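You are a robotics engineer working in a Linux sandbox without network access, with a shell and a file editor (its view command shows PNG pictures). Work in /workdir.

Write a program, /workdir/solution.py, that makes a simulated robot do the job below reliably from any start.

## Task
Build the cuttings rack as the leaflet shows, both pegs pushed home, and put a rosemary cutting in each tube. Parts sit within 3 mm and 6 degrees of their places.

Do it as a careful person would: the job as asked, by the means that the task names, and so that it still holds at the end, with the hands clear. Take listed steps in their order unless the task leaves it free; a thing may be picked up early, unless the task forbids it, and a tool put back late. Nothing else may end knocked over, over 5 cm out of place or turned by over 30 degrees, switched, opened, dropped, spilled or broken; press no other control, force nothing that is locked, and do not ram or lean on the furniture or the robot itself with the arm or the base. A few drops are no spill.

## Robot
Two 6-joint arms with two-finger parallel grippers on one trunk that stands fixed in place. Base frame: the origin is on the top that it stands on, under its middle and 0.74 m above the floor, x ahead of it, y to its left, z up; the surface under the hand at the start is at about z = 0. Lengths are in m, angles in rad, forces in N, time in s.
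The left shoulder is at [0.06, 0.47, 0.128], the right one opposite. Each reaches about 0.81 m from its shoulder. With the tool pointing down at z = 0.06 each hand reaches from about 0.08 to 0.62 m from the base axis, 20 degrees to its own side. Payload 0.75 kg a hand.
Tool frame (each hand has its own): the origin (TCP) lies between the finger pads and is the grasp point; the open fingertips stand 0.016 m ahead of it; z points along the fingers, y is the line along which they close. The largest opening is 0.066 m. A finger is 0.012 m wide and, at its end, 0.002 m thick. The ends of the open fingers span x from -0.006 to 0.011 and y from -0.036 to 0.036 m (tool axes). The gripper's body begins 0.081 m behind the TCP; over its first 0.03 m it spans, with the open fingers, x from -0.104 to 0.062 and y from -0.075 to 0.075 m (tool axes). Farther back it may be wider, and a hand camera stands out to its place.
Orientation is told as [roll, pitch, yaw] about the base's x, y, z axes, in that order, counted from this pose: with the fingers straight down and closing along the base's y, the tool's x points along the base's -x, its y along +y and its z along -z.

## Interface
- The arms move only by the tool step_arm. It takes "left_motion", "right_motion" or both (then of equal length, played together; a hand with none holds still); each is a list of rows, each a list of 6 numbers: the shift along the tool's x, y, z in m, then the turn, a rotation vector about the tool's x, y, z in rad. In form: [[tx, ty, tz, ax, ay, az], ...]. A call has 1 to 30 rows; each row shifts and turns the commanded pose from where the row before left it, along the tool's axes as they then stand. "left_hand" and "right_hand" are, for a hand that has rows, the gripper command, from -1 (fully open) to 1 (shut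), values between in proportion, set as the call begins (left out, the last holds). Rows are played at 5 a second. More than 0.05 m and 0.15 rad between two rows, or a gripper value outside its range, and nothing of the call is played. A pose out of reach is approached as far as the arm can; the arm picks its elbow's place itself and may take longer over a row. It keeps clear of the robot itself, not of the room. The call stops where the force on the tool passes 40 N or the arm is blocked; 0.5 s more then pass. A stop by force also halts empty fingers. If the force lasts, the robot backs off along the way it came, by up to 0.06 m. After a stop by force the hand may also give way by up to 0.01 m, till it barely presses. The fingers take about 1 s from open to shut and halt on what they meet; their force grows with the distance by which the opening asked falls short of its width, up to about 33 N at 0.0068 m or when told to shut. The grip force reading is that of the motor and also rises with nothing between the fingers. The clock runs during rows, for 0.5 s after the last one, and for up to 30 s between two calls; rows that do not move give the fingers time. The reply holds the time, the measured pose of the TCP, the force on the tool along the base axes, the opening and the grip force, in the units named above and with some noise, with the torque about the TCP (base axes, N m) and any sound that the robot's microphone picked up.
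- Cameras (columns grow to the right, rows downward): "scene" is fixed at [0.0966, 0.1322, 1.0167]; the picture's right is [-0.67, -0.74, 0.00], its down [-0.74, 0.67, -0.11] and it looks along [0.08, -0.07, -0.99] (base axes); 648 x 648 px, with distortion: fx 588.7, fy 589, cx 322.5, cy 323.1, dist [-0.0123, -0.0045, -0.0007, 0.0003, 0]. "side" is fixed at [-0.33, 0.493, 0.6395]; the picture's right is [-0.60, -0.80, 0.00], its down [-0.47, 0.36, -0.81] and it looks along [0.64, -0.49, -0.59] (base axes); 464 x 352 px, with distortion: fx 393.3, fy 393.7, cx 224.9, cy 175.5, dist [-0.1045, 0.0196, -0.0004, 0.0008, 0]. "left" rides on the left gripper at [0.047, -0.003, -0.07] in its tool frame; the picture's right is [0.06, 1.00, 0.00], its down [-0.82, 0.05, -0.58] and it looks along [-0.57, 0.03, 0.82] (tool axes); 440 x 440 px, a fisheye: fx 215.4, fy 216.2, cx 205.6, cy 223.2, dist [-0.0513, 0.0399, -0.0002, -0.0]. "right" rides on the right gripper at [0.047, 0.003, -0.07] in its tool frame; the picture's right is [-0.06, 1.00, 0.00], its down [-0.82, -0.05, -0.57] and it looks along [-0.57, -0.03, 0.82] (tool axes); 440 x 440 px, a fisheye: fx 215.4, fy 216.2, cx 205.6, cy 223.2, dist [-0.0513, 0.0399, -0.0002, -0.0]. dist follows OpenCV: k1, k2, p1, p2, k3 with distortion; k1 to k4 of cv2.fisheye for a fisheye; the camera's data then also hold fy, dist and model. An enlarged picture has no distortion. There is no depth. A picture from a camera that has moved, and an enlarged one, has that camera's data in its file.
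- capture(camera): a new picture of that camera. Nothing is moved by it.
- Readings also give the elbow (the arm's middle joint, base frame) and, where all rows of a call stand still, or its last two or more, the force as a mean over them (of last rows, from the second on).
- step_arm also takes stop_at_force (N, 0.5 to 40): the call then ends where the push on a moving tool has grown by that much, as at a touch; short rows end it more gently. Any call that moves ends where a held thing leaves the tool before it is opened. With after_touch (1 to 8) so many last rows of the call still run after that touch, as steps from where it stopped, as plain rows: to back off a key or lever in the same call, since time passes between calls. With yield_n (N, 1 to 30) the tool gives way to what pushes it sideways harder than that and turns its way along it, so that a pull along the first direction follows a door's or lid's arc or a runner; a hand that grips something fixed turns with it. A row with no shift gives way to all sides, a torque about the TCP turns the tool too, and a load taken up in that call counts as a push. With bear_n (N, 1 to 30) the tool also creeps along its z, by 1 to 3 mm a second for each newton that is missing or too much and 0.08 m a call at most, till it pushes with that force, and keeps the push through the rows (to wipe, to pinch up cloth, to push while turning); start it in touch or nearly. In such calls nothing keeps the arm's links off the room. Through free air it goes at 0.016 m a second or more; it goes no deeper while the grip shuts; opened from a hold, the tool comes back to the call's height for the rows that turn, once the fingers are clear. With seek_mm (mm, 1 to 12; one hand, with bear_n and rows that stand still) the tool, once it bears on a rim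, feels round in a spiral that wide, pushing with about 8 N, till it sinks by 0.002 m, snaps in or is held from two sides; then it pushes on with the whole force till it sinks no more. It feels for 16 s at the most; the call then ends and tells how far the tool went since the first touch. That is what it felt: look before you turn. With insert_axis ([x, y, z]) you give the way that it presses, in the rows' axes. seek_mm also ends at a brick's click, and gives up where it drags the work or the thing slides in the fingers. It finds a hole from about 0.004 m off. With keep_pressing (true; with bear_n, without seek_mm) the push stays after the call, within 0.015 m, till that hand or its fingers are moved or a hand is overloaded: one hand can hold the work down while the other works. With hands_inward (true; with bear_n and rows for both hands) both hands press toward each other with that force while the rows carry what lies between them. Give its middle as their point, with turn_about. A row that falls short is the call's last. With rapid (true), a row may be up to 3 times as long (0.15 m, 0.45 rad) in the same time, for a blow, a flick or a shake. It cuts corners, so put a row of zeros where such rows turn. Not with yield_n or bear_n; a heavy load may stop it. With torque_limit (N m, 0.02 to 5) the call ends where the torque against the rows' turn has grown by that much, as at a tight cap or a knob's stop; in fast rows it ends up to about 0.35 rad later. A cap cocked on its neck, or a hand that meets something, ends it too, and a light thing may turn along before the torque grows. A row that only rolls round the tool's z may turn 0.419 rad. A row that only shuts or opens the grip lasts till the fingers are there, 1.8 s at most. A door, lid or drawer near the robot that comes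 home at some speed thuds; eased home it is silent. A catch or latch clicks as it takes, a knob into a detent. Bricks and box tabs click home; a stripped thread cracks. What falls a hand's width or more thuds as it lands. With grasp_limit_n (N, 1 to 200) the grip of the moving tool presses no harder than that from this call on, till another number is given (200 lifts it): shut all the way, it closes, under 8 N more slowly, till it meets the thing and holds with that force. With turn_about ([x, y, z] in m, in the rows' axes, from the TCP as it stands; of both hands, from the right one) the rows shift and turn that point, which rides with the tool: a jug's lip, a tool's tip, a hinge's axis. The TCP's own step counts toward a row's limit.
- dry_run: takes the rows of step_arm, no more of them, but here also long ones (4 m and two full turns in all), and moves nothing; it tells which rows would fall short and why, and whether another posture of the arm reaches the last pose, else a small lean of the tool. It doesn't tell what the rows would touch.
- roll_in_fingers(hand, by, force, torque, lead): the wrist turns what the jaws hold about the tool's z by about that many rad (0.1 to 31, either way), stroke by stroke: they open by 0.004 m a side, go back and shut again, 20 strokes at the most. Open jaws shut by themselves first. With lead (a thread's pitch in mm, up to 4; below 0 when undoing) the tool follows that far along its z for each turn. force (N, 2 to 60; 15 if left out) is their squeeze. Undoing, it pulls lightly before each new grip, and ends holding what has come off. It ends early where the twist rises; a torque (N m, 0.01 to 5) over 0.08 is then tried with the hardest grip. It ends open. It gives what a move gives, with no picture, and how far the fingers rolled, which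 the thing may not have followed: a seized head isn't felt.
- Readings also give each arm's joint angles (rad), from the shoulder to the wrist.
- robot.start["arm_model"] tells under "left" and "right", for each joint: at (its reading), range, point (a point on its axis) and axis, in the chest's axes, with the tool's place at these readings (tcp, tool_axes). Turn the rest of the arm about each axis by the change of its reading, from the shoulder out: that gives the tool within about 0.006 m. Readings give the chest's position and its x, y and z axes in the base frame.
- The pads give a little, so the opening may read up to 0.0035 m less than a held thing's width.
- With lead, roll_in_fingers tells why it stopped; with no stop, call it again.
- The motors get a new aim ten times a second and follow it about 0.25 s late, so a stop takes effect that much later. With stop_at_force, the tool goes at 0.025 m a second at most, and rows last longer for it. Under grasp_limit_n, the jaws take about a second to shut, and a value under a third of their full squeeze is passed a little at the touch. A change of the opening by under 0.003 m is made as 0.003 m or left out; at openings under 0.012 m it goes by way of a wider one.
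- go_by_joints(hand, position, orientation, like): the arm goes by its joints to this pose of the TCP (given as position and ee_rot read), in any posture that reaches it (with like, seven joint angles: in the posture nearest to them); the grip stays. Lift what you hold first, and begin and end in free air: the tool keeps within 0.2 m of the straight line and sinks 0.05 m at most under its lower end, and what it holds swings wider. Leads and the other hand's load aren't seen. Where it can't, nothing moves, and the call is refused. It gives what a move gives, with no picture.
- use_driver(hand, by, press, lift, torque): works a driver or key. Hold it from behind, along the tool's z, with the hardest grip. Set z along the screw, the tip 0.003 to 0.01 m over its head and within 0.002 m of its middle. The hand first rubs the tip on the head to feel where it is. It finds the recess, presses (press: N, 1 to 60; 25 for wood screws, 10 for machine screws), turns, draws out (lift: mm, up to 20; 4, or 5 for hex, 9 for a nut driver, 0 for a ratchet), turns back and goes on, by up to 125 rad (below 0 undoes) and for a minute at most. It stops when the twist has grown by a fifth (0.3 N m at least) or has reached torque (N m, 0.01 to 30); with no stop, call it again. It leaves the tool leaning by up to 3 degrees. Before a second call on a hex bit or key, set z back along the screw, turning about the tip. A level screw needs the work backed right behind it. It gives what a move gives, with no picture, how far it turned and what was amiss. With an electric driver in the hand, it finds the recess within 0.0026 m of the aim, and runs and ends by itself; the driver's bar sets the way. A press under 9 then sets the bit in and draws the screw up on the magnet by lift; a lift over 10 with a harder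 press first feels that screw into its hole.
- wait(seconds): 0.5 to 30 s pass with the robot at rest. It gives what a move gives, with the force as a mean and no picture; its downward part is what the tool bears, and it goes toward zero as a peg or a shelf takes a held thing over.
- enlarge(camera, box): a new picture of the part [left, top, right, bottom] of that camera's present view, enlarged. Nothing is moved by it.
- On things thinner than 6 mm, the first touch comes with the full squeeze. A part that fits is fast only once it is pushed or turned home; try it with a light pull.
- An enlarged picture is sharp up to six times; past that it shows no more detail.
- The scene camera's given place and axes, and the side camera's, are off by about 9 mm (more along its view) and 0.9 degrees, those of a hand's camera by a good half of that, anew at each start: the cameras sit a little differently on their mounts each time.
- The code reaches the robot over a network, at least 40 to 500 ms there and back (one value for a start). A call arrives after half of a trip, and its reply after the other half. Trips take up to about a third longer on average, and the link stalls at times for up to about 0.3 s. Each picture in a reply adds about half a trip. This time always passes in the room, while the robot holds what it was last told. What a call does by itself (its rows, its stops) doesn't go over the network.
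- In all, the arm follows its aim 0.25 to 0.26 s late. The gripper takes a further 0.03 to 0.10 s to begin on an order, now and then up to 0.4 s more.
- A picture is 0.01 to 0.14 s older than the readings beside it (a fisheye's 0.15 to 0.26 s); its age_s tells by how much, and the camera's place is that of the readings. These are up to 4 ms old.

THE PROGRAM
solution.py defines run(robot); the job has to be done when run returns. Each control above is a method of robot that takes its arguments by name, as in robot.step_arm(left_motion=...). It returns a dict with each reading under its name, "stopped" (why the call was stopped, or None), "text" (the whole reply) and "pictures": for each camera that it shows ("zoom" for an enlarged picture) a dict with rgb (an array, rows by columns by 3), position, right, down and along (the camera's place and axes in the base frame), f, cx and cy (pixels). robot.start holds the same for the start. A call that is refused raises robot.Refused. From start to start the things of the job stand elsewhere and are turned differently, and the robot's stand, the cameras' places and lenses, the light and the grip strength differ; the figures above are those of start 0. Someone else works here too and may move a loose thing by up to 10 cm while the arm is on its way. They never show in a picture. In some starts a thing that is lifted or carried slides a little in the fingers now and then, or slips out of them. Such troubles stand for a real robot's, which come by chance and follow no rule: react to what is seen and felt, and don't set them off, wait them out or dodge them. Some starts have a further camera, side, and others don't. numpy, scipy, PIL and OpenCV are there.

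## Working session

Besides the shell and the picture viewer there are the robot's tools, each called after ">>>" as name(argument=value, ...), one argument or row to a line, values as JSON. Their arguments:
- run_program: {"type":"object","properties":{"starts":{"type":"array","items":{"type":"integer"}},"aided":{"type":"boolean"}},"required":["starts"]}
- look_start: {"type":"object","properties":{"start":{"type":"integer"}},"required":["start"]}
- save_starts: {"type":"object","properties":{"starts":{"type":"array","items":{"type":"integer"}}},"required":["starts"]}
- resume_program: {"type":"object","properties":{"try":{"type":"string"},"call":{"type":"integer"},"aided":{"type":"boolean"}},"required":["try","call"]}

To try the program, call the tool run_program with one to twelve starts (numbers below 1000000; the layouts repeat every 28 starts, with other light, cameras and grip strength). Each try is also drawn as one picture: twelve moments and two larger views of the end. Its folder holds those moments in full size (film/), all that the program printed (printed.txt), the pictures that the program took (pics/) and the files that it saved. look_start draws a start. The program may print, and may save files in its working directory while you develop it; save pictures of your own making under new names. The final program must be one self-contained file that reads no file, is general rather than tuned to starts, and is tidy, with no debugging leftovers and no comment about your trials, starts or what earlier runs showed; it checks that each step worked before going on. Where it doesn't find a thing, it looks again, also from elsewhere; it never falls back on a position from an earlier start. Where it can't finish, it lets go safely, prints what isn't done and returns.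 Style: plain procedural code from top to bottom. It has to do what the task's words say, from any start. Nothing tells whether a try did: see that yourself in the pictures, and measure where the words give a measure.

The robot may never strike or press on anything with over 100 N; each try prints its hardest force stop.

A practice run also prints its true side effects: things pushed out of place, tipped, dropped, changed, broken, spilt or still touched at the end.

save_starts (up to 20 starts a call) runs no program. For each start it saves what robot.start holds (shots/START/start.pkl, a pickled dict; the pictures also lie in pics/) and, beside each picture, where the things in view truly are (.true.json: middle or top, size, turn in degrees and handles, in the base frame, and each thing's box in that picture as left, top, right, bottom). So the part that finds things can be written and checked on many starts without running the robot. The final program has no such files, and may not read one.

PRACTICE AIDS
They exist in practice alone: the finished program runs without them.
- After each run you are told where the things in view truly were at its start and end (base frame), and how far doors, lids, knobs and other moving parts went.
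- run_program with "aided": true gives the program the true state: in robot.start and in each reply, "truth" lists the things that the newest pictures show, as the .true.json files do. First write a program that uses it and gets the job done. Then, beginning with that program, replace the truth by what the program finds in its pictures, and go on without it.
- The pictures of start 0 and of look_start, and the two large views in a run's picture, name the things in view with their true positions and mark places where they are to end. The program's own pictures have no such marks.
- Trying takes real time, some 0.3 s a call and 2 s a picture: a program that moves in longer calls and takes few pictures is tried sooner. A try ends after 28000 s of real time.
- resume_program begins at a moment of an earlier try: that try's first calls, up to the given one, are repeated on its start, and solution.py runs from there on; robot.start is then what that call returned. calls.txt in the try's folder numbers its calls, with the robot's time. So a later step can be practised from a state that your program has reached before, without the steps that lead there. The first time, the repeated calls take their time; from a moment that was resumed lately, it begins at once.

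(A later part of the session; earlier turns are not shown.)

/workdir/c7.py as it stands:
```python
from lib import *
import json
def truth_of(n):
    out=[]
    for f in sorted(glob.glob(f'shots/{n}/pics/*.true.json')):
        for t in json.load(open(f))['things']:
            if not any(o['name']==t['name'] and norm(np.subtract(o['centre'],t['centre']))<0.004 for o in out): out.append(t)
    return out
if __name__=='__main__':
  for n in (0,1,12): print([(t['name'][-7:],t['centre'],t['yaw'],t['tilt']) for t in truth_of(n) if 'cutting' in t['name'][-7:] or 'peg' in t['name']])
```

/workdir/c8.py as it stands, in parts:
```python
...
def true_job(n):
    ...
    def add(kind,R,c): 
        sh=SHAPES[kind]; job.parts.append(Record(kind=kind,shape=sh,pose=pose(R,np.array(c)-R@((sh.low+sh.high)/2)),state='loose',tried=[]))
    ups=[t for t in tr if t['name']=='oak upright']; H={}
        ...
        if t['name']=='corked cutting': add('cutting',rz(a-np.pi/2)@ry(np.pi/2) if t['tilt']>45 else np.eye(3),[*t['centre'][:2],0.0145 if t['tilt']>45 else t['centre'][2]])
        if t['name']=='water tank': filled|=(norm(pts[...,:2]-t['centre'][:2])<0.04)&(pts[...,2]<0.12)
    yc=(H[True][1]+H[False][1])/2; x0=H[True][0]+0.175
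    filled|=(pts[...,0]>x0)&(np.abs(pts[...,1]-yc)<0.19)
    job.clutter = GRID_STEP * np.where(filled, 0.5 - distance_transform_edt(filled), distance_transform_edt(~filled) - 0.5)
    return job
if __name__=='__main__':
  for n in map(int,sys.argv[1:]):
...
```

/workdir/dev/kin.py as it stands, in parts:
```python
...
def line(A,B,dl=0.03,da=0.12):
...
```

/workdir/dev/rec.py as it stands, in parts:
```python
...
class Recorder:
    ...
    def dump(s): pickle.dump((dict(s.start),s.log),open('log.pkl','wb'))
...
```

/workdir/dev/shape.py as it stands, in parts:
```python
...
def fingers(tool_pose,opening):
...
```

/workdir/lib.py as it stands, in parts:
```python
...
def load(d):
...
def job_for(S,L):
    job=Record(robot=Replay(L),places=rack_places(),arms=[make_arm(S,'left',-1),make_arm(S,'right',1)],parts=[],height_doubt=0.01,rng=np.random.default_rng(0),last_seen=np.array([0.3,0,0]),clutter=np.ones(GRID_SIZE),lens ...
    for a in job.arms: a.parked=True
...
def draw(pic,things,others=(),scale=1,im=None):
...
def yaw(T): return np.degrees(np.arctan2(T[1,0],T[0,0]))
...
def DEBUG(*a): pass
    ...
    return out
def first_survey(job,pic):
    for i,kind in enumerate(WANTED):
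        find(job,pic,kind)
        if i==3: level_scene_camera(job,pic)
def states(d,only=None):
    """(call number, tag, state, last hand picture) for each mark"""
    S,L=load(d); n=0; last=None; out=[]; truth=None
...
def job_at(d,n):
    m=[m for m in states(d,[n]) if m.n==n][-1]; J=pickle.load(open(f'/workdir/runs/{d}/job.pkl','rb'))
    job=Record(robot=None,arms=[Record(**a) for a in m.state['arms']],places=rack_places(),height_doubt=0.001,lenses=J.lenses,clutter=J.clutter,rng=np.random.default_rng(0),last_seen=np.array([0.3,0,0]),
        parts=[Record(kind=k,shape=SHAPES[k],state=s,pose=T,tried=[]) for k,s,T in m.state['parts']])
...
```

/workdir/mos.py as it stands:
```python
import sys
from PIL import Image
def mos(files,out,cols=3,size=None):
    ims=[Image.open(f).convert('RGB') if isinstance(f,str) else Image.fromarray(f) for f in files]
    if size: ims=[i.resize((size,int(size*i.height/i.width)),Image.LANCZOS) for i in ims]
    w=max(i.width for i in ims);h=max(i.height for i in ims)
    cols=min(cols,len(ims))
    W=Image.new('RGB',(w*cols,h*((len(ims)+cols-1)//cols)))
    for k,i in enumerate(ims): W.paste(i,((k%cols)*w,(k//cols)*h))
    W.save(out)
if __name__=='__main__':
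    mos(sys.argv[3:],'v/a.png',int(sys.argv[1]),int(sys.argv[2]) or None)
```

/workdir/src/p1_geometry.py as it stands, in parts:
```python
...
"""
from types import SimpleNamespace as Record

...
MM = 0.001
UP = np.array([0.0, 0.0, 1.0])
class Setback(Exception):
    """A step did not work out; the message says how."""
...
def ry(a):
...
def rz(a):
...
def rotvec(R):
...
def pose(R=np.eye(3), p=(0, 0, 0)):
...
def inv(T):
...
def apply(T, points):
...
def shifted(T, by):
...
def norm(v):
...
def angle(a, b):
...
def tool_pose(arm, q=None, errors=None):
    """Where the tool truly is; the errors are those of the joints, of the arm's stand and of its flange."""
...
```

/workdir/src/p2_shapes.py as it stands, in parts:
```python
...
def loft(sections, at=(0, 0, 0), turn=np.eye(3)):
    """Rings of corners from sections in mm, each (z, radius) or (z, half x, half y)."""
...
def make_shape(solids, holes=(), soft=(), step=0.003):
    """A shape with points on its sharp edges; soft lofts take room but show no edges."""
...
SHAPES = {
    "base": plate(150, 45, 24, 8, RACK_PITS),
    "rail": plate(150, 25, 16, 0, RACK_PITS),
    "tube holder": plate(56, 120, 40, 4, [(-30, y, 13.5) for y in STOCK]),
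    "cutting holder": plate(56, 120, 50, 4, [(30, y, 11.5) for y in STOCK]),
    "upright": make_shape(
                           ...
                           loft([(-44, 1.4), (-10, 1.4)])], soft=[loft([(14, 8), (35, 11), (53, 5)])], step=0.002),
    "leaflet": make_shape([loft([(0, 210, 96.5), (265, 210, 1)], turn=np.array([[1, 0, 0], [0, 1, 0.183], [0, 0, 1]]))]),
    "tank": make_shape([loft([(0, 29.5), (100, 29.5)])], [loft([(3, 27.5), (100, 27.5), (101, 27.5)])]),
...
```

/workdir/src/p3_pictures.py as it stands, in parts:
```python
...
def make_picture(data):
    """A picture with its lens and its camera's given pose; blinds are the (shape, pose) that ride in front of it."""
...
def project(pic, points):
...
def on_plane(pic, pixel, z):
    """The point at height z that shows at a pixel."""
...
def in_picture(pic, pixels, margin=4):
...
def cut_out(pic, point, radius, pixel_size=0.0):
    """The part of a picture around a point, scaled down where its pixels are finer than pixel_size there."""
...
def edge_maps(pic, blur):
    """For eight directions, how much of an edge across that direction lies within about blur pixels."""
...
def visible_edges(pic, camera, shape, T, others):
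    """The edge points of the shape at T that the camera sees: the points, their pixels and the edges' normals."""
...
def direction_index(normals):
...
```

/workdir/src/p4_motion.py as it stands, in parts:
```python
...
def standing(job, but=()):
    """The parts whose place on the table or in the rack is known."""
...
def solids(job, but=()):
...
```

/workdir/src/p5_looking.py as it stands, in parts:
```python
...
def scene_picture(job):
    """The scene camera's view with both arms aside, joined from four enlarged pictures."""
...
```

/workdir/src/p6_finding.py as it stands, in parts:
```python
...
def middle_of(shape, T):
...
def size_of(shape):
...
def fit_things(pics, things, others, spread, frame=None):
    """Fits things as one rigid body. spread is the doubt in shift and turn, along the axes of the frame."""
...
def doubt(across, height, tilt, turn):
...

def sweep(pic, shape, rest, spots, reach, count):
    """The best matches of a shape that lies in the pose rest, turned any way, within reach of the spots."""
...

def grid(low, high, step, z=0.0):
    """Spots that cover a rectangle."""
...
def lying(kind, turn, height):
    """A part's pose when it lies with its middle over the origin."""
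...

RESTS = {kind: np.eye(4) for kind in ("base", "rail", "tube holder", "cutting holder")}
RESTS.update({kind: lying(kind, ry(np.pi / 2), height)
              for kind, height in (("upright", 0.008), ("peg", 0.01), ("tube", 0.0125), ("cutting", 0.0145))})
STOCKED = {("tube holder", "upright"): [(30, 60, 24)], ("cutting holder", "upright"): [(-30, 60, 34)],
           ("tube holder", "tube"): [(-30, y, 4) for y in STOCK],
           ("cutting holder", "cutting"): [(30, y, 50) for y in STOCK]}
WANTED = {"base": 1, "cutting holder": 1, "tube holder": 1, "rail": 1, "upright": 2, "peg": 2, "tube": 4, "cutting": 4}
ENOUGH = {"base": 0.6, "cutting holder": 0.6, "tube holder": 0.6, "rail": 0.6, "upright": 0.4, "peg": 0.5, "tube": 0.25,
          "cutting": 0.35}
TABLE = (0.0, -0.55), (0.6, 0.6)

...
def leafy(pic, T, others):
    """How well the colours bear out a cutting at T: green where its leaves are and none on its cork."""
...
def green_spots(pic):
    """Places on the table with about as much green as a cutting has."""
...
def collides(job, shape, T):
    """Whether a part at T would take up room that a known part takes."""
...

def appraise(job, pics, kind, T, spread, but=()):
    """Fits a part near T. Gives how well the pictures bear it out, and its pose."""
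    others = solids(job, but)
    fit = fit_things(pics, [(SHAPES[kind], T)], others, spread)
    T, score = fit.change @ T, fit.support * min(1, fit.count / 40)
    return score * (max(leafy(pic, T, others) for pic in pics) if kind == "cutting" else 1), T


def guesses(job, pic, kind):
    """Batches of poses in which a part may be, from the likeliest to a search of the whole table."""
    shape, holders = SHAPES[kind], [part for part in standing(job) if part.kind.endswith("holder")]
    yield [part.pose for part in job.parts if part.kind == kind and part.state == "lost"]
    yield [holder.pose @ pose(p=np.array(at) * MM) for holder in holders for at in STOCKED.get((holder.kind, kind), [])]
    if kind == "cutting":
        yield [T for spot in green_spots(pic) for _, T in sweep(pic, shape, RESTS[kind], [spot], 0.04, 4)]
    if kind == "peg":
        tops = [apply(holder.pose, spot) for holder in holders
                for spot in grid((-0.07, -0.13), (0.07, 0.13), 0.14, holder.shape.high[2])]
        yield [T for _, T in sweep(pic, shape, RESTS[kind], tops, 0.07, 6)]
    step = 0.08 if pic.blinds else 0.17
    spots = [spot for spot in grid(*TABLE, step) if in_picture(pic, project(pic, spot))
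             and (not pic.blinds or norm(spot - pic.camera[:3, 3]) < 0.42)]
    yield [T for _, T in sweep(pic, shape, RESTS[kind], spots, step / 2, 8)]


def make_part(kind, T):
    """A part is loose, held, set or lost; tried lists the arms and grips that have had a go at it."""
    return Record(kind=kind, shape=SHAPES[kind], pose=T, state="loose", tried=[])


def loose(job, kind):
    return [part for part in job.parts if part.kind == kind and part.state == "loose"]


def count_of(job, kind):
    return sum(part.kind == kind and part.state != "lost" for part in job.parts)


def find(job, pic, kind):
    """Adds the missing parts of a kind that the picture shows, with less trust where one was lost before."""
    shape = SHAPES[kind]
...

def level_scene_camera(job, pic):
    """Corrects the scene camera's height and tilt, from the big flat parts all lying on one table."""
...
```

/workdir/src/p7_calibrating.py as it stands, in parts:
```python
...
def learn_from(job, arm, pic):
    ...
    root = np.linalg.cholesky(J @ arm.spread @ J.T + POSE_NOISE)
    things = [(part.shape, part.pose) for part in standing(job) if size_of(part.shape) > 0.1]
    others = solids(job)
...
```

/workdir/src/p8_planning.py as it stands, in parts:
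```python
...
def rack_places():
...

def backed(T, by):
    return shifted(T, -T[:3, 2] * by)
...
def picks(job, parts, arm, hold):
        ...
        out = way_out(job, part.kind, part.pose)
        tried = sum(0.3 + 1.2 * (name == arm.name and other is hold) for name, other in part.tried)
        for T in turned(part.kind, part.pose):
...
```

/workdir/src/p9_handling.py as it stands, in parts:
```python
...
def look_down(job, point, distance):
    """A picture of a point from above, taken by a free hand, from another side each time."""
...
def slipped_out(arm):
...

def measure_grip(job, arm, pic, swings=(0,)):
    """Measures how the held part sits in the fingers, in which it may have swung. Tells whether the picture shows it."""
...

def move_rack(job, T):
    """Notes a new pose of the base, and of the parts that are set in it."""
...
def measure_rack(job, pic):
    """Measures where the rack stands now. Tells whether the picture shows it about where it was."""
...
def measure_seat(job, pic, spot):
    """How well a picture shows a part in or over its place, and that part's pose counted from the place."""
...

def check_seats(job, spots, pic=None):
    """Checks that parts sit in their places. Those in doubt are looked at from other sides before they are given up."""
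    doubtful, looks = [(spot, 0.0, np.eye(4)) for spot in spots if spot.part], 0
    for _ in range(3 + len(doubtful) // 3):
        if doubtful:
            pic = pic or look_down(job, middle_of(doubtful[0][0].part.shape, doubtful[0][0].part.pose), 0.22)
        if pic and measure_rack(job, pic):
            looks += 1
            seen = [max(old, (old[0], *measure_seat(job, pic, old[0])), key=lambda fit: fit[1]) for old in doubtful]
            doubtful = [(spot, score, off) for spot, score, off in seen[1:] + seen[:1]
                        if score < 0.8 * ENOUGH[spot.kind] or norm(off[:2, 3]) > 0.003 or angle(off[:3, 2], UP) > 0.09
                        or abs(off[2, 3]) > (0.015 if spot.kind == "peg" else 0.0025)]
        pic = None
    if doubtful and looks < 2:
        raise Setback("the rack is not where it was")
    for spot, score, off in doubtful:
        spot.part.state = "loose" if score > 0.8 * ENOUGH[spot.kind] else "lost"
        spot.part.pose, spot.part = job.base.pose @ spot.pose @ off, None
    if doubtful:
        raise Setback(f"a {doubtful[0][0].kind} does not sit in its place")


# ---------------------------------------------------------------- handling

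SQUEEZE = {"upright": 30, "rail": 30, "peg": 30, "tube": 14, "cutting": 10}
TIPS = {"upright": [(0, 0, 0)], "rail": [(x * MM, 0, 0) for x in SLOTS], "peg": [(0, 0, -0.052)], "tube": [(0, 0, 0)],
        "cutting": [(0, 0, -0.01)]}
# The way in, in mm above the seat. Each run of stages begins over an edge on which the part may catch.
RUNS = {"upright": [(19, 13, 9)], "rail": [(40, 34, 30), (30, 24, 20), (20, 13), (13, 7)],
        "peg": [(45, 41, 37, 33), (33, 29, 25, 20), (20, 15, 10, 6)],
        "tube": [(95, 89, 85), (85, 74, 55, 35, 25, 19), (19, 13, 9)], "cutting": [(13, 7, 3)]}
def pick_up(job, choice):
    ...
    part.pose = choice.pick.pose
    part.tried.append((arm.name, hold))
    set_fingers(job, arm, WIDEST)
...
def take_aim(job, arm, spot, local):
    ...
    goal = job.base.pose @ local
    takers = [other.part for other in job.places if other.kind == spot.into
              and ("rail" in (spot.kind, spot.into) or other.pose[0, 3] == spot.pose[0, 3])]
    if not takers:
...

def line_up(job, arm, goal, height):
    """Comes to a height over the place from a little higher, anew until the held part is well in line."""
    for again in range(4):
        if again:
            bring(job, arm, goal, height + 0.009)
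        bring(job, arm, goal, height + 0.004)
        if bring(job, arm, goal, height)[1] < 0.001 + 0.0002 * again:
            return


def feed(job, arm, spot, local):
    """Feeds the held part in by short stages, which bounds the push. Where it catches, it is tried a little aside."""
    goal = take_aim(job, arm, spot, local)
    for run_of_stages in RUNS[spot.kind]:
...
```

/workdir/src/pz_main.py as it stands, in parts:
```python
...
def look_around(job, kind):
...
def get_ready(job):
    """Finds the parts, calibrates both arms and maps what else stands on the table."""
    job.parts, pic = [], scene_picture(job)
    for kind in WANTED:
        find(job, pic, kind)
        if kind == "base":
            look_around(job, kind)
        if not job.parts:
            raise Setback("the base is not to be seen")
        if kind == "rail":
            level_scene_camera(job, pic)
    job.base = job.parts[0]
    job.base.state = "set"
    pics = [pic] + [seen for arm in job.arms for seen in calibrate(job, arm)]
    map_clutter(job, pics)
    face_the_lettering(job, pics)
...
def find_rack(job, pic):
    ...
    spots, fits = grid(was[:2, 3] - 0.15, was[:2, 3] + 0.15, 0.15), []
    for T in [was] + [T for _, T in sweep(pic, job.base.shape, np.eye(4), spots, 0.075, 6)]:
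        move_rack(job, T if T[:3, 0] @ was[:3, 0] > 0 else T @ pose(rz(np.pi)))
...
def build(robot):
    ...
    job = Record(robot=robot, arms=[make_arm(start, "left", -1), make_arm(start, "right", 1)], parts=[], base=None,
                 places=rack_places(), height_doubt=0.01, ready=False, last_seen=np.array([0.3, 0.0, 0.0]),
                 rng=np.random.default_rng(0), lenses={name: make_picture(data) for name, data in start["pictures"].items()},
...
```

```bash
cd /workdir; cat > ed.py <<'E'
def sub(f,a,b,n=1):
    f='/workdir/src/'+[g for g in __import__('os').listdir('/workdir/src') if g.startswith(f)][0]
    s=open(f).read(); assert s.count(a)>=1,(f,a); open(f,'w').write(s.replace(a,b) if n==0 else s.replace(a,b,n))
def block(f,a,b,new):
    """replace from the start of text a up to the start of text b (or the end)"""
    f='/workdir/src/'+[g for g in __import__('os').listdir('/workdir/src') if g.startswith(f)][0]
    s=open(f).read(); i=s.index(a); j=s.index(b,i+1) if b else len(s); open(f,'w').write(s[:i]+new+s[j:])
E
python - <<'E'
from ed import *
sub('p1','from types import','from itertools import islice\nfrom types import')
block('p6','def sweep(','def grid(','''def unexplained(pic, things):
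    """A mask of the picture without the edges of the known things and without the print on the leaflet."""
    mask = np.ones(pic.rgb.shape[:2], np.float32)
    for shape, T, edges in things:
        for pixel in project(pic, edges).round().astype(int).tolist():
            cv2.circle(mask, pixel, 2, 0, -1)
        if shape is SHAPES["leaflet"] and apply(inv(pic.camera) @ T, shape.corners)[:, 2].min() > 0.02:
            cv2.fillConvexPoly(mask, cv2.convexHull(project(pic, apply(T, shape.corners)).round().astype(np.int32)), 0)
    return mask


def sweep(pic, kind, spots, reach, known):
    """Matches of a part that rests on the table, turned any way, within reach of the spots; the best come first."""
    shape, size, matches, given = SHAPES[kind], size_of(SHAPES[kind]), [], []
    known = [(other, T, apply(T, visible_edges(pic, pic.camera, other, T, [])[0])) for other, T in known]
    for spot in spots:
        near = cut_out(pic, spot, reach + size, 0.003 if size > 0.1 else 0.0012)
        half = int(reach * near.focus[0] / norm(spot - near.camera[:3, 3])) + 1
        maps = np.pad(edge_maps(near, 2) * unexplained(near, known), ((0, 0), (half, half), (half, half)))
        windows = np.lib.stride_tricks.sliding_window_view(maps, (2 * half + 1,) * 2, (1, 2))
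        for turn in [0.0] if kind == "tank" else np.arange(0, 2 * np.pi, 0.075 if size > 0.1 else 0.17):
            T = pose(rz(turn), spot) @ RESTS[kind]
            points, pixels, normals = visible_edges(near, near.camera, shape, T, [])
            if len(points) > 0.15 * len(shape.points):
                every = slice(None, None, len(points) // 90 + 1)
                score = windows[direction_index(normals[every]), *(pixels[every, ::-1].T + 0.5).astype(int)].mean(0)
                row, column = np.unravel_index(score.argmax(), score.shape)
                middle = apply(T, points).mean(0)
                moved = on_plane(near, project(near, middle) + [column - half, row - half], middle[2])
                matches.append((score.max(), shifted(T, moved - middle)))
    for _, T in sorted(matches, key=lambda match: -match[0]):
        ends = apply(T, [shape.low, shape.high])
        if all(norm(other - ends).max() > 0.3 * size for other in given):
            given.append(ends)
            yield T


''')
block('p6','RESTS = {kind','STOCKED =','''PLATES = ("base", "cutting holder", "tube holder", "rail")
RESTS = {kind: np.eye(4) for kind in (*PLATES, "leaflet", "tank")}
RESTS.update({kind: lying(kind, ry(np.pi / 2), height)
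              for kind, height in (("upright", 0.008), ("peg", 0.01), ("tube", 0.0125), ("cutting", 0.0145))})
''')
block('p6','WANTED =','TABLE =','''WANTED = {**dict.fromkeys(("leaflet", *PLATES, "tank"), 1), "upright": 2, "peg": 2, "tube": 4, "cutting": 4}
ENOUGH = {**dict.fromkeys(PLATES, 0.6), "leaflet": 0.45, "tank": 0.45, "upright": 0.4, "peg": 0.5, "tube": 0.25,
          "cutting": 0.35}
''')
block('p6','def appraise(','def level_scene','''def appraise(job, pics, kind, T, spread, but=()):
    """Fits a part near T. Gives how well the pictures bear it out, and its pose."""
    fit = fit_things(pics, [(SHAPES[kind], T)], solids(job, but), spread)
    return fit.support * min(1, fit.count / 40), fit.change @ T


def guesses(job, pic, kind):
    """Batches of poses in which a part may be, from the likeliest to a search of the whole table."""
    holders = [part for part in standing(job) if part.kind.endswith("holder")]

    def best(count, spots, reach):
        matches = sweep(pic, kind, spots, reach, solids(job))
        return list(islice((T for T in matches if not collides(job, SHAPES[kind], T)), count))

    def tiles(area, step):
        return [spot for spot in grid(*area, step) if in_picture(pic, project(pic, spot))
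                and (not pic.blinds or norm(spot - pic.camera[:3, 3]) < 0.42)]

    yield [part.pose for part in job.parts if part.kind == kind and part.state == "lost"]
    yield [holder.pose @ pose(p=np.array(at) * MM) for holder in holders for at in STOCKED.get((holder.kind, kind), [])]
    if kind == "leaflet":
        yield best(1, grid(*BEHIND, 0.07), 0.035)
    elif kind == "tank":
        yield best(8, tiles(TABLE, 0.05), 0.025)
    else:
        if kind == "cutting":
            yield [T for spot in green_spots(pic) for T in best(4, [spot], 0.04)]
        if kind == "peg":
            yield best(6, [apply(holder.pose, spot) for holder in holders
                           for spot in grid((-0.07, -0.13), (0.07, 0.13), 0.14, holder.shape.high[2])], 0.07)
        if not pic.blinds:
            yield best(8, tiles(TABLE, 0.17), 0.085)
        yield best(16, tiles(TABLE, 0.08), 0.04)


def make_part(kind, T):
    """A part is loose, held, set or lost."""
    return Record(kind=kind, shape=SHAPES[kind], pose=T, state="loose")


def loose(job, kind):
    return [part for part in job.parts if part.kind == kind and part.state == "loose"]


def count_of(job, kind):
    return sum(part.kind == kind and part.state != "lost" for part in job.parts)


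def find(job, pic, kind):
    """Adds the missing parts of a kind that the picture shows, with less trust where one was lost before."""
    shape = SHAPES[kind]
    lost = [middle_of(shape, part.pose) for part in job.parts if part.kind == kind and part.state == "lost"]
    for batch in guesses(job, pic, kind) if count_of(job, kind) < WANTED[kind] else ():
        spread = doubt(0.003, job.height_doubt, 0.003, 0.04 if size_of(shape) > 0.1 else 0.08)
        fits = [appraise(job, [pic], kind, T, spread) for T in batch if not collides(job, shape, T)]
        fits = [(score * 0.9 ** sum(norm(middle_of(shape, T) - spot) < 0.015 for spot in lost)
                 * (leafy(pic, T, solids(job)) if kind == "cutting" else 1), T) for score, T in fits]
        for score, T in sorted(fits, key=lambda fit: -fit[0]):
            DEBUG(kind, score, T)
            if score > ENOUGH[kind] and not collides(job, shape, T):
                job.parts.append(make_part(kind, T))
                if count_of(job, kind) == WANTED[kind]:
                    return


''')
sub('p6','TABLE = (0.0, -0.55), (0.6, 0.6)','TABLE, BEHIND = ((-0.05, -0.6), (0.63, 0.6)), ((0.45, -0.25), (0.7, 0.35))')
sub('p7','for part in standing(job) if size_of(part.shape) > 0.1]','for part in standing(job) if part.kind in PLATES]')
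block('pz','    job.parts, pic = [], scene_picture(job)','    pics = [pic] +','''    job.parts, pic = [], scene_picture(job)
    for kind in ("leaflet", *PLATES):
        find(job, pic, kind)
    look_around(job, "base")
    if not loose(job, "base"):
        raise Setback("the base is not to be seen")
    job.parts = [part for part in job.parts if part.kind in PLATES]
    level_scene_camera(job, pic)
    job.base = loose(job, "base")[0]
    job.base.state = "set"
    for kind in WANTED:
        find(job, pic, kind)
''')
sub('pz','''[T for _, T in sweep(pic, job.base.shape, np.eye(4), spots, 0.075, 6)]''','''list(islice(sweep(pic, "base", spots, 0.075, []), 6))''')
sub('pz','places=rack_places(), height_doubt','places=rack_places(), tried=[], height_doubt')
sub('p8','''        tried = sum(0.3 + 1.2 * (name == arm.name and other is hold) for name, other in part.tried)''',
'''        tried = sum(0.3 + 1.2 * (name == arm.name and other is hold) for at, name, other in job.tried
                    if norm(at - middle_of(part.shape, part.pose)) < 0.015)''')
sub('p9','    part.tried.append((arm.name, hold))','    job.tried.append((middle_of(part.shape, part.pose), arm.name, hold))')
sub('p8','def backed(','''def joined(spot, other):
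    """Whether the parts in two places hold each other."""
    return "rail" in (spot.kind, other.kind) or spot.pose[0, 3] == other.pose[0, 3]


def backed(''')
sub('p9','''    takers = [other.part for other in job.places if other.kind == spot.into
              and ("rail" in (spot.kind, spot.into) or other.pose[0, 3] == spot.pose[0, 3])]''','''    takers = [other.part for other in job.places if other.kind == spot.into and joined(spot, other)]''')
block('p9','def measure_grip(','def move_rack(','''def grip_fit(job, arm, pic, swing, shift, turn):
    """Fits the held part, swung about the pads by an angle. Gives how well it fits, and its pose in the tool."""
    tool, pad = tool_pose(arm, pic.q), pose(p=arm.hold.pad)
    T = tool @ pad @ pose(ry(swing)) @ inv(pad) @ arm.in_tool
    spread = np.array([shift, 0.0007, shift, 0.015, turn * (0.4 if arm.held.kind == "rail" else 1), 0.015])
    fit = fit_things([pic], [(arm.held.shape, T)], solids(job), spread, tool @ pad)
    return fit.support * min(1, fit.count / 60), inv(tool) @ fit.change @ T


def measure_grip(job, arm, pic, may_have_swung=False):
    """Measures how the held part sits in the fingers. Tells whether the picture shows it."""
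    if slipped_out(arm):
        raise Setback(f"the {arm.held.kind} has slipped out of the fingers")
    fits = [(0.0, *grip_fit(job, arm, pic, 0, 0.0015, 0.04)), (0.03, *grip_fit(job, arm, pic, 0, 0.007, 0.2))]
    if may_have_swung and max(fit[1] for fit in fits) < 0.62:
        fits += [(0.13, *grip_fit(job, arm, pic, swing, 0.004, 0.12)) for swing in np.arange(-1.5, 1.6, 0.25)]
    score, in_tool = max(((score - handicap, T) for handicap, score, T in fits), key=lambda fit: fit[0])
    DEBUG('grip', arm.held.kind, [round(float(f[1]), 2) for f in fits], (in_tool @ inv(arm.in_tool) @ pose(p=arm.hold.pad))[:3, 3] * 1000 - arm.hold.pad * 1000, np.degrees(rotvec((in_tool @ inv(arm.in_tool))[:3, :3])))
    if score > 0.8 * ENOUGH[arm.held.kind]:
        arm.in_tool = in_tool
    return score > 0.8 * ENOUGH[arm.held.kind]


def check_grip(job, arm, pic):
    if not measure_grip(job, arm, pic, True):
        raise Setback(f"the {arm.held.kind} is not in the fingers as it was")


''')
block('p9','def check_seats(','# ---------------------------------------------------------------- handling','''def check_seats(job, spots, pic=None):
    """Checks that parts sit in their places, but for those that later parts hold. One that shows wrong from several
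    sides, and right from none, is given up."""
    doubtful = [(spot, []) for k, spot in enumerate(job.places) if spot.part and any(spot is other for other in spots)
                and not any(later.part and joined(spot, later) for later in job.places[k + 1:])]
    for _ in range(5 + len(doubtful) // 2):
        spot, misses = min(doubtful, key=lambda case: len(case[1]), default=(None, None))
        if spot is None or len(misses) >= 3:
            break
        pic = pic or look_down(job, middle_of(spot.part.shape, spot.part.pose), 0.22)
        for spot, misses in doubtful if pic and measure_rack(job, pic) else ():
            score, off = measure_seat(job, pic, spot)
            if (score > 0.8 * ENOUGH[spot.kind] and norm(off[:2, 3]) < 0.003 and angle(off[:3, 2], UP) < 0.09
                    and abs(off[2, 3]) < (0.015 if spot.kind == "peg" else 0.0025)):
                doubtful = [case for case in doubtful if case[0] is not spot]
            elif len(visible_edges(pic, pic.camera, spot.part.shape, spot.part.pose, solids(job, [spot.part]))[0]) > 50:
                misses.append((score, off))
        pic = None
    wrong = [(spot, *max(misses, key=lambda miss: miss[0])) for spot, misses in doubtful if len(misses) >= 2]
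    for spot, score, off in wrong:
        spot.part.state = "loose" if score > ENOUGH[spot.kind] else "lost"
        spot.part.pose, spot.part = job.base.pose @ spot.pose @ off, None
    if wrong:
        raise Setback(f"a {wrong[0][0].kind} does not sit in its place")
    if any(not misses for _, misses in doubtful):
        raise Setback("the rack is not to be seen where it was")


''')
sub('p9','"peg": [(45, 41, 37, 33), (33, 29, 25, 20)','"peg": [(47, 42, 37, 33), (33, 29, 25, 20)')
block('p9','def line_up(','def feed(','''def line_up(job, arm, goal, height):
    """Comes to a height over the place from a little higher, anew until the held part is well in line."""
    for again in range(4):
        for above in (0.009, 0.004, 0.0)[not again:]:
            lag, miss = bring(job, arm, goal, height + above)
            if lag > 0.006:
                arm.bias = np.zeros(6)
                raise Setback(f"the {arm.held.kind} has met something short of its place")
        if miss < 0.001 + 0.0002 * again:
            return


''')
E
sed -i 's/job=Record(robot=Replay(L),/job=Record(robot=Replay(L),tried=[],/; s/job=Record(robot=None,arms/job=Record(robot=None,tried=[],arms/' lib.py
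python - <<'E'
s=open('/workdir/lib.py').read()
a=s.index('def first_survey'); b=s.index('def states')
s=s[:a]+'''def first_survey(job,pic):
    for kind in ("leaflet", *PLATES): find(job, pic, kind)
    job.parts = [part for part in job.parts if part.kind in PLATES]
    level_scene_camera(job, pic); job.base = loose(job, "base")[0]; job.base.state = "set"
    for kind in WANTED: find(job, pic, kind)
'''+s[b:]
open('/workdir/lib.py','w').write(s)
E
cat > d4.py <<'E'
import lib
from lib import *
for d in sys.argv[1:]:
    S,L=load(d); job=job_for(S,L); pic=scene_picture(job); log=[]; t=time.time()
    lib.DEBUG=lambda k,s,T: log.append((k,s,T))
    first_survey(job,pic); acc={id(p.pose) for p in job.parts}; out=[]
    for k in WANTED:
        a=[s for kk,s,T in log if kk==k and (id(T) in acc or (k in PLATES and s>ENOUGH[k]))]; n=count_of(job,k)
        out.append('%s%s %s'%(k[:4],'' if n==WANTED[k] else '!!%d'%n,'%.2f'%min(a) if a else '-'))
    print(d,'%.0fs'%(time.time()-t),*out,[(p.pose[:2,3]*1000).round().tolist() for p in job.parts if p.kind in('leaflet','tank')],flush=True)
    pickle.dump(job.parts,open(f'runs/{d}/found.pkl','wb'))
E
python d4.py 010_start0 010_start1 016_start4 016_start7 019_start2 > v/o1.txt & python d4.py 019_start3 019_start8 019_start9 019_start11 019_start18; wait; cat v/o1.txt
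```

```text
019_start3 43s leaf 0.60 base 0.84 cutt 0.88 tube 0.74 rail 0.89 tank 0.69 upri 0.75 peg 0.74 tube 0.47 cutt 0.70 [[596.0, 101.0], [414.0, -362.0]]
019_start8 47s leaf 0.53 base 0.85 cutt 0.86 tube 0.78 rail 0.89 tank 0.75 upri 0.75 peg 0.76 tube 0.58 cutt 0.70 [[522.0, 110.0], [351.0, -350.0]]
019_start9 48s leaf 0.57 base 0.83 cutt 0.86 tube 0.73 rail 0.81 tank 0.53 upri 0.65 peg 0.62 tube 0.46 cutt 0.62 [[582.0, 36.0], [400.0, -406.0]]
019_start11 44s leaf 0.50 base 0.87 cutt 0.80 tube 0.68 rail 0.87 tank 0.71 upri 0.77 peg 0.77 tube 0.42 cutt 0.63 [[562.0, 28.0], [412.0, -389.0]]
019_start18 49s leaf 0.53 base 0.76 cutt 0.84 tube 0.74 rail 0.82 tank 0.67 upri 0.70 peg 0.75 tube 0.60 cutt 0.64 [[542.0, 89.0], [344.0, -351.0]]
010_start0 45s leaf!!0 - base 0.81 cutt 0.84 tube 0.75 rail 0.87 tank 0.72 upri 0.82 peg 0.84 tube 0.64 cutt 0.76 [[398.0, -299.0]]
010_start1 43s leaf!!0 - base 0.86 cutt 0.87 tube 0.79 rail 0.85 tank 0.69 upri 0.75 peg 0.80 tube 0.61 cutt 0.70 [[350.0, -353.0]]
016_start4 45s leaf 0.70 base 0.74 cutt 0.82 tube 0.71 rail 0.88 tank 0.69 upri 0.68 peg 0.83 tube 0.59 cutt 0.72 [[562.0, 128.0], [392.0, -310.0]]
016_start7 48s leaf 0.56 base 0.84 cutt 0.89 tube 0.74 rail 0.85 tank 0.67 upri 0.74 peg 0.80 tube 0.50 cutt 0.69 [[576.0, -103.0], [395.0, -498.0]]
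019_start2 45s leaf 0.68 base 0.83 cutt 0.86 tube 0.70 rail 0.84 tank 0.70 upri 0.72 peg 0.71 tube 0.55 cutt 0.65 [[608.0, 74.0], [395.0, -302.0]]
```

```bash
cd /workdir; cat > d5.py <<'E'
from lib import *
ims=[]
for d in sys.argv[1:]:
    S,L=load(d); job=job_for(S,L); pic=scene_picture(job)
    for k in PLATES: find(job,pic,k)
    level_scene_camera(job,pic)
    T=next(sweep(pic,'leaflet',grid(*BEHIND,0.07),0.035,solids(job))); s,T2=appraise(job,[pic],'leaflet',T,doubt(0.003,0.001,0.003,0.04)); print(d,s,T[:3,3],T2[:3,3],yaw(T2))
    near=cut_out(pic,middle_of(SHAPES['leaflet'],T),0.27); ims.append(draw(near,[(SHAPES['leaflet'],T2)],solids(job)))
mos(ims,'v/a.png',2,700)
E
python d5.py 010_start0 010_start1 019_start11 019_start8
```

```text
010_start0 0.4138436108673951 [ 0.598  0.123 -0.   ] [0.597 0.123 0.002] -83.9051830955794
010_start1 0.4011798812963143 [ 0.546  0.093 -0.   ] [0.548 0.093 0.001] -82.31107324210419
019_start11 0.5029881120074209 [0.565 0.027 0.   ] [0.562 0.028 0.002] -88.82583571319321
019_start8 0.5261094913741963 [ 0.521  0.108 -0.   ] [0.522 0.11  0.   ] -99.0373062293767
```

View /workdir/v/a.png

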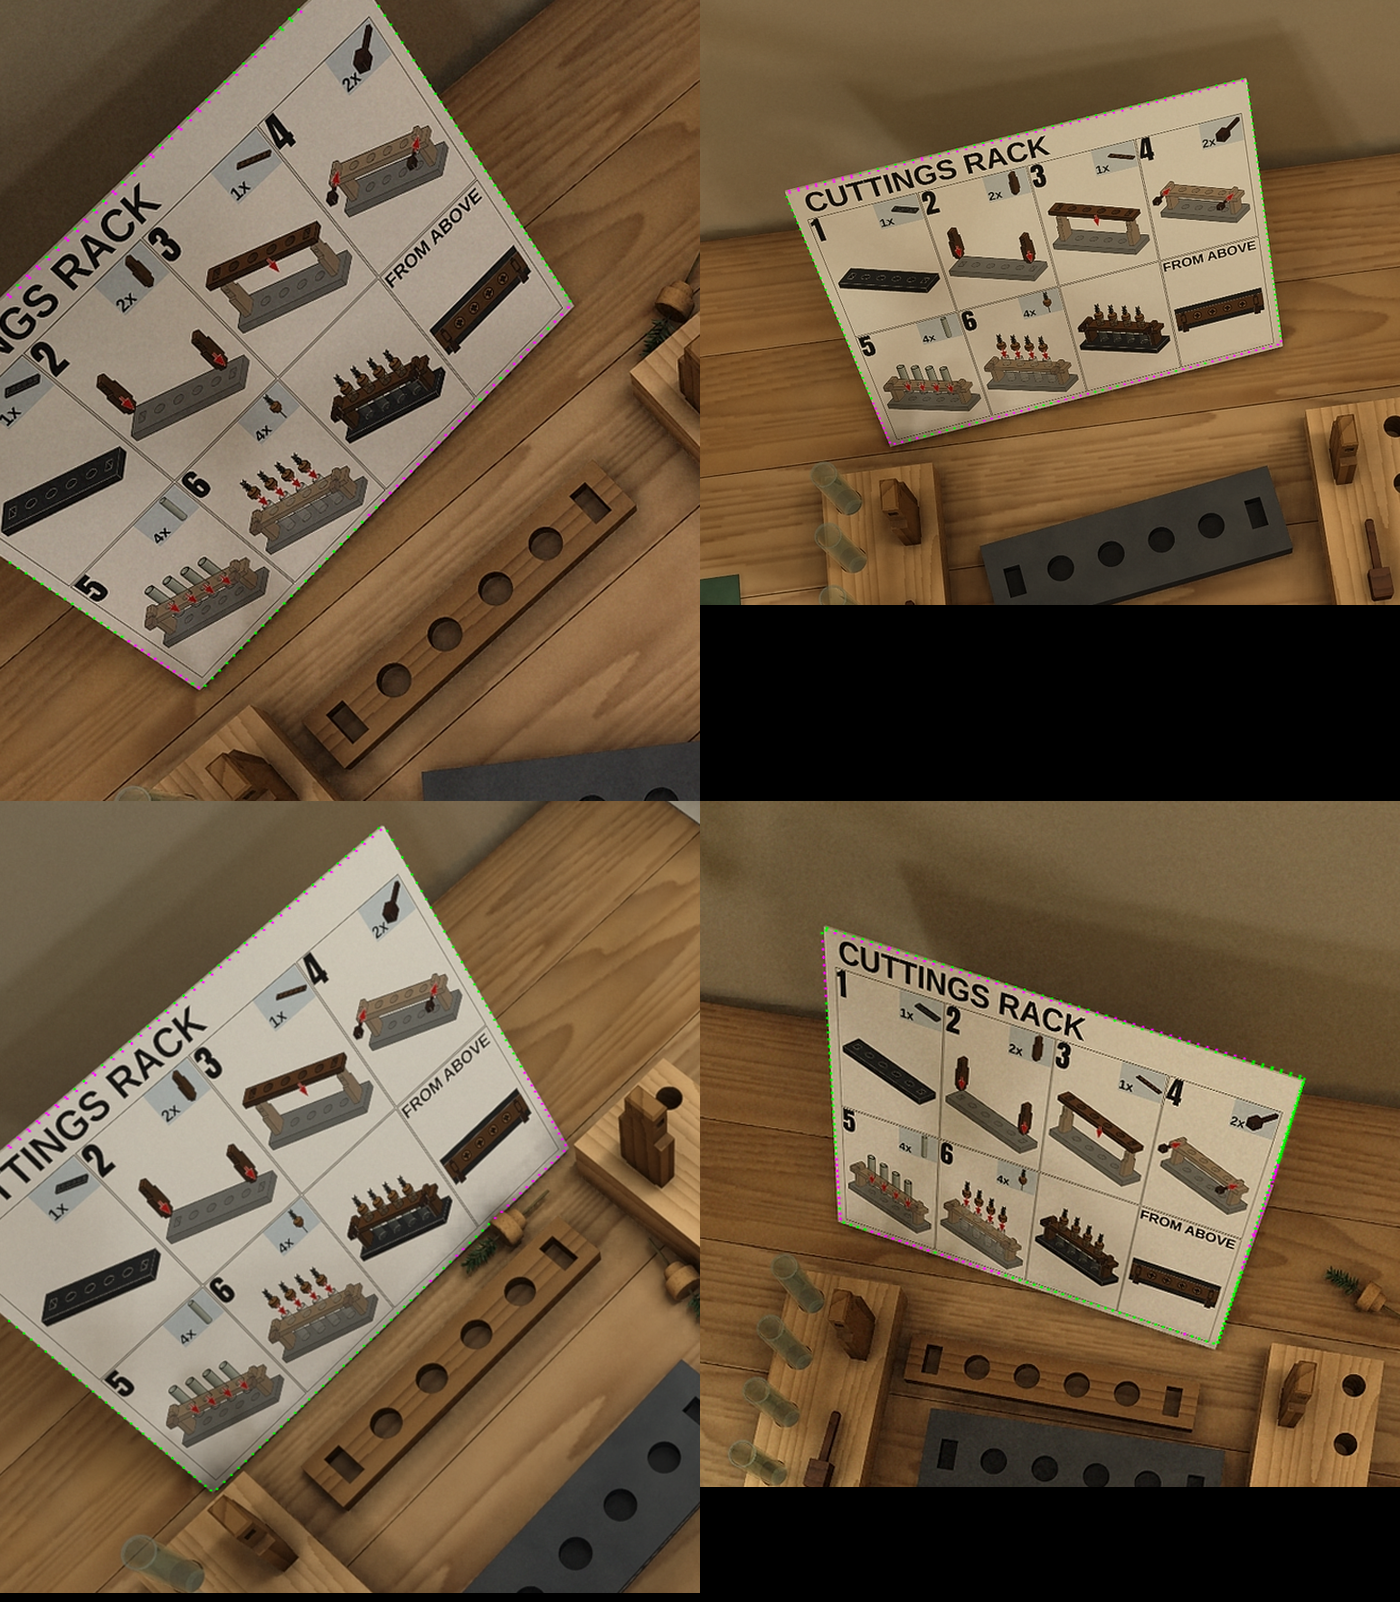

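```bash
cd /workdir; cat > d5.py <<'E'
from lib import *
cases=[]
for d in sys.argv[1:]:
    S,L=load(d); job=job_for(S,L); pic=scene_picture(job)
    for k in PLATES: find(job,pic,k)
    level_scene_camera(job,pic)
    T=next(sweep(pic,'leaflet',grid(*BEHIND,0.07),0.035,solids(job))); cases.append((job,pic,T))
for h,off in ((265,48.5),(265,44),(264,46),(262,48),(265,52),(262,52),(268,44)):
    SHAPES['leaflet']=make_shape([loft([(0, 210, 96.5), (h, 210, 0.2)], turn=np.array([[1, 0, 0], [0, 1, off/h], [0, 0, 1]]))])
    print(h,off,np.array([appraise(j,[p],'leaflet',T,doubt(0.003,0.001,0.003,0.04))[0] for j,p,T in cases]))
E
python d5.py 010_start0 010_start1 019_start11 019_start8 019_start9 016_start7
```

```text
265 48.5 [0.373 0.586 0.57  0.587 0.724 0.681]
265 44 [0.632 0.711 0.743 0.708 0.641 0.67 ]
264 46 [0.612 0.732 0.733 0.68  0.74  0.679]
262 48 [0.7   0.726 0.711 0.606 0.465 0.524]
265 52 [0.817 0.893 0.812 0.781 0.825 0.743]
262 52 [0.705 0.765 0.854 0.722 0.759 0.627]
268 44 [0.72  0.774 0.761 0.744 0.741 0.689]
```

```bash
cd /workdir; python - <<'E'
from ed import *
sub('p2','(265, 210, 1)], turn=np.array([[1, 0, 0], [0, 1, 0.183], [0, 0, 1]])','(265, 210, 0.2)], turn=np.array([[1, 0, 0], [0, 1, 0.196], [0, 0, 1]])')
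sub('p6','"leaflet": 0.45','"leaflet": 0.3')
s=open('c8.py').read()
a=s.index("        if t['name']=='water tank'"); b=s.index("    job.clutter =")
s=s[:a]+'''        if t['name']=='rack leaflet': add('leaflet',rz(a),t['centre'])
    c=H[False]; add('tank',np.eye(3),[c[0]+0.083,c[1]-0.16,0.05])
    if not loose(job,'leaflet'):
        pic=make_picture(S['pictures']['scene']); T=next(sweep(pic,'leaflet',grid(*BEHIND,0.07),0.035,[])); job.parts.append(make_part('leaflet',T))
    for dx,dy,r,h in ((0.118,-0.25,0.04,0.04),(0.123,-0.34,0.04,0.04),(-0.03,-0.3,0.09,0.04)):
        filled|=(norm(pts[...,:2]-c[:2]-(dx,dy))<r)&(pts[...,2]<h)
'''+s[b:s.index("if __name__")]
s=s.replace(",state='loose',tried=[])",",state='loose')")
open('c8.py','w').write(s)
E
python c12.py $(seq 0 2 27) > v/o1.txt & python c12.py $(seq 1 2 27) > v/o2.txt; wait; sort -n v/o1.txt v/o2.txt
```

```text
0 [4.8->R90w28:0.8 1s] [30.0->L90w28:1.1 0s] cR60:0.3 [30.0->L90w14:1.5 5s] cL60:0.3 [30.0->R90w14:1.5 5s] cL60:0.4 [30.0->R90w14:2.1 4s] cR60:0.4 press 0.1r0 press 0.4l3 20s
1 [4.0->R90w28:1.5 1s] [30.0->L90w28:1.9 2s] cR60:1.4 [30.0->R90w14:4.2 8s] cL60:2.0 cR90:2.3 C!![[0.31, -0.27]] press 6.4r5 press 0.5l3 25s
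2 [9.2->R75w20:2.1 1s] [30.0->L90w28:2.2 1s] cR60:0.8 [30.0->R105w29:1.9 5s] cL60:1.4 [30.0->R105w29:2.2 6s] cL60:1.6 cR75:2.5 press 0.0l0 press 0.2l1 17s
3 [30.0->R90w28:1.2 1s] [30.0->L90w28:2.1 1s] cR60:3.1 [5.4->R75w29:0.7 6s] cR60:0.5 [5.4->R75w29:0.8 6s] cR60:0.5 cR75:2.2 press 0.1l0 press 0.2r1 18s
4 pL90:2.6 cL60:0.5 cL90:1.6 cR60:2.2 [7.0->R120w29:2.7 7s] cL45:1.7 press 0.1l0 press 0.6l3 10s
5 pL90:2.7 cR60:0.2 cR90:2.5 [5.0->R90w29:1.1 6s] cR60:0.4 C!![[0.08, 0.0]] press 0.0r0 press 0.7l3 19s
6 [30.0->L90w28:1.3 1s] cL75:0.5 cR60:0.5 cL75:1.7 cR60:1.6 press 0.2l0 press 0.6r3 3s
7 pR60:3.6 cR60:0.8 cR75:1.1 cR90:1.5 cR90:3.1 press 0.5l3 press 0.1r0 5s
8 [4.4->R90w28:1.0 1s] [30.0->L90w28:1.5 1s] cR60:0.8 [30.0->R90w29:0.9 7s] cR60:0.6 [30.0->R105w29:2.0 8s] cR60:0.6 [30.0->R90w14:3.0 9s] cR75:1.7 press 0.1l0 press 0.2r1 32s
9 [6.6->R90w20:0.8 1s] [30.0->L90w28:1.7 1s] cR75:0.9 cR90:1.8 cR45:1.7 cR75:2.2 press 0.0r0 press 1.2l3 5s
10 [3.6->R90w28:1.4 1s] [30.0->L90w28:4.1 1s] cR60:0.1 [4.8->R90w29:0.8 5s] cR60:0.6 [3.8->R105w29:1.4 4s] cR75:3.5 C!![[0.37, -0.33]] press 0.1l0 press 0.2r1 26s
11 [6.7->R90w28:0.8 1s] [30.0->L90w28:1.8 1s] cR60:0.6 [9.0->R90w29:0.9 7s] cR60:0.4 [4.7->R90w14:2.2 7s] cR75:1.2 [30.0->R90w14:2.2 8s] cR75:0.2 press 0.0l0 press 0.5r2 30s
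12 [30.0->L90w28:1.2 0s] cR60:0.6 cR60:2.4 cR60:6.8 C!![[0.29, -0.08]] press 0.1l0 press 0.4l1 16s
13 [30.0->R90w28:0.7 1s] [30.0->L90w28:1.2 1s] cR75:1.7 cR90:2.3 [6.7->R90w14:2.7 7s] cR60:0.5 [30.0->R105w29:3.9 6s] cR60:0.2 press 0.0r0 press 0.6l3 21s
14 [30.0->R90w28:0.7 1s] [30.0->L90w28:1.1 1s] cR60:0.7 cR60:2.2 cR75:3.0 cR75:3.6 press 0.4l0 press 0.0l0 8s
15 pL60:3.2 P!![[0.28, -0.14]] cR60:0.1 cR75:1.3 [3.8->R90w14:1.7 5s] cR60:0.6 [4.0->R90w14:1.8 6s] cR60:0.3 press 0.2l0 press 0.6r1 17s
16 [7.3->R90w28:1.3 1s] [30.0->L90w28:1.6 1s] cL75:2.0 [8.1->R90w29:1.0 5s] cL60:0.6 [8.7->R90w14:1.9 6s] cL60:0.7 cR45:8.7 press 0.4l2 press 0.0l0 25s
17 cL75:0.5 cR60:1.3 [30.0->R90w29:0.8 5s] cR60:0.5 [30.0->R90w14:1.6 7s] cR60:0.3 press 0.0l0 press 0.1r0 15s
18 [30.0->R90w28:0.8 1s] [30.0->L90w28:3.8 1s] cR60:1.6 [4.4->R90w29:0.9 6s] cR60:0.6 [30.0->L90w14:1.8 8s] cR60:0.5 [30.0->R90w14:2.5 7s] cR75:0.5 press 0.1l0 press 0.5r3 30s
19 [30.0->L90w28:0.9 1s] cR60:1.2 cR60:3.3 [3.9->L105w29:1.2 4s] cR60:1.1 cR60:6.4 press 30.0l0 press 0.1l1 15s
20 pL60:2.6 cL75:0.3 [25.9->R90w29:1.8 7s] cR60:0.6 [30.0->R90w14:3.6 9s] cR60:2.2 [30.0->R90w14:2.1 6s] cR75:0.5 press 0.1l0 press 0.1r0 30s
21 cR90:1.7 cR90:2.8 cR90:3.2 [5.5->R90w14:1.7 5s] cR75:0.4 press 0.0r0 press 0.3l1 11s
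22 [30.0->L90w28:1.0 0s] cL60:0.6 cR60:1.0 [30.0->R120w29:1.6 4s] cL60:0.5 [30.0->R90w14:2.0 5s] cL75:0.4 press 0.2l0 press 0.1l1 13s
23 [30.0->L90w28:1.1 0s] cL75:1.2 [5.5->L90w14:1.7 4s] cL60:0.4 [4.8->R90w14:2.3 3s] cL75:0.8 [5.1->R90w14:2.3 3s] cL75:0.7 press 0.4l1 press 0.1l0 14s
24 [30.0->R90w28:0.9 1s] [30.0->L90w28:1.9 1s] cR45:1.7 cR60:0.3 [8.1->R90w14:1.7 4s] cL60:0.5 [5.6->R90w29:1.4 4s] cR60:0.7 press 0.4l0 press 0.0l0 13s
25 [9.1->R120w29:0.6 3s] cL60:0.1 [9.1->R90w14:1.9 8s] cR75:0.8 [30.0->R90w14:1.9 8s] cR75:0.8 [30.0->R90w14:2.3 6s] cR75:0.4 press 0.1r0 press 0.3r0 32s
26 [30.0->R90w28:0.9 1s] [30.0->L90w28:2.8 1s] cL75:0.7 [30.0->R75w29:0.9 6s] cR60:0.4 cR75:1.4 cR75:3.4 press 0.1l0 press 0.1r0 14s
27 pL60:3.4 cL75:0.5 cR60:0.5 [3.6->L90w29:0.5 4s] cR60:0.5 cR75:1.0 press 0.1l0 press 2.0r1 7s
```

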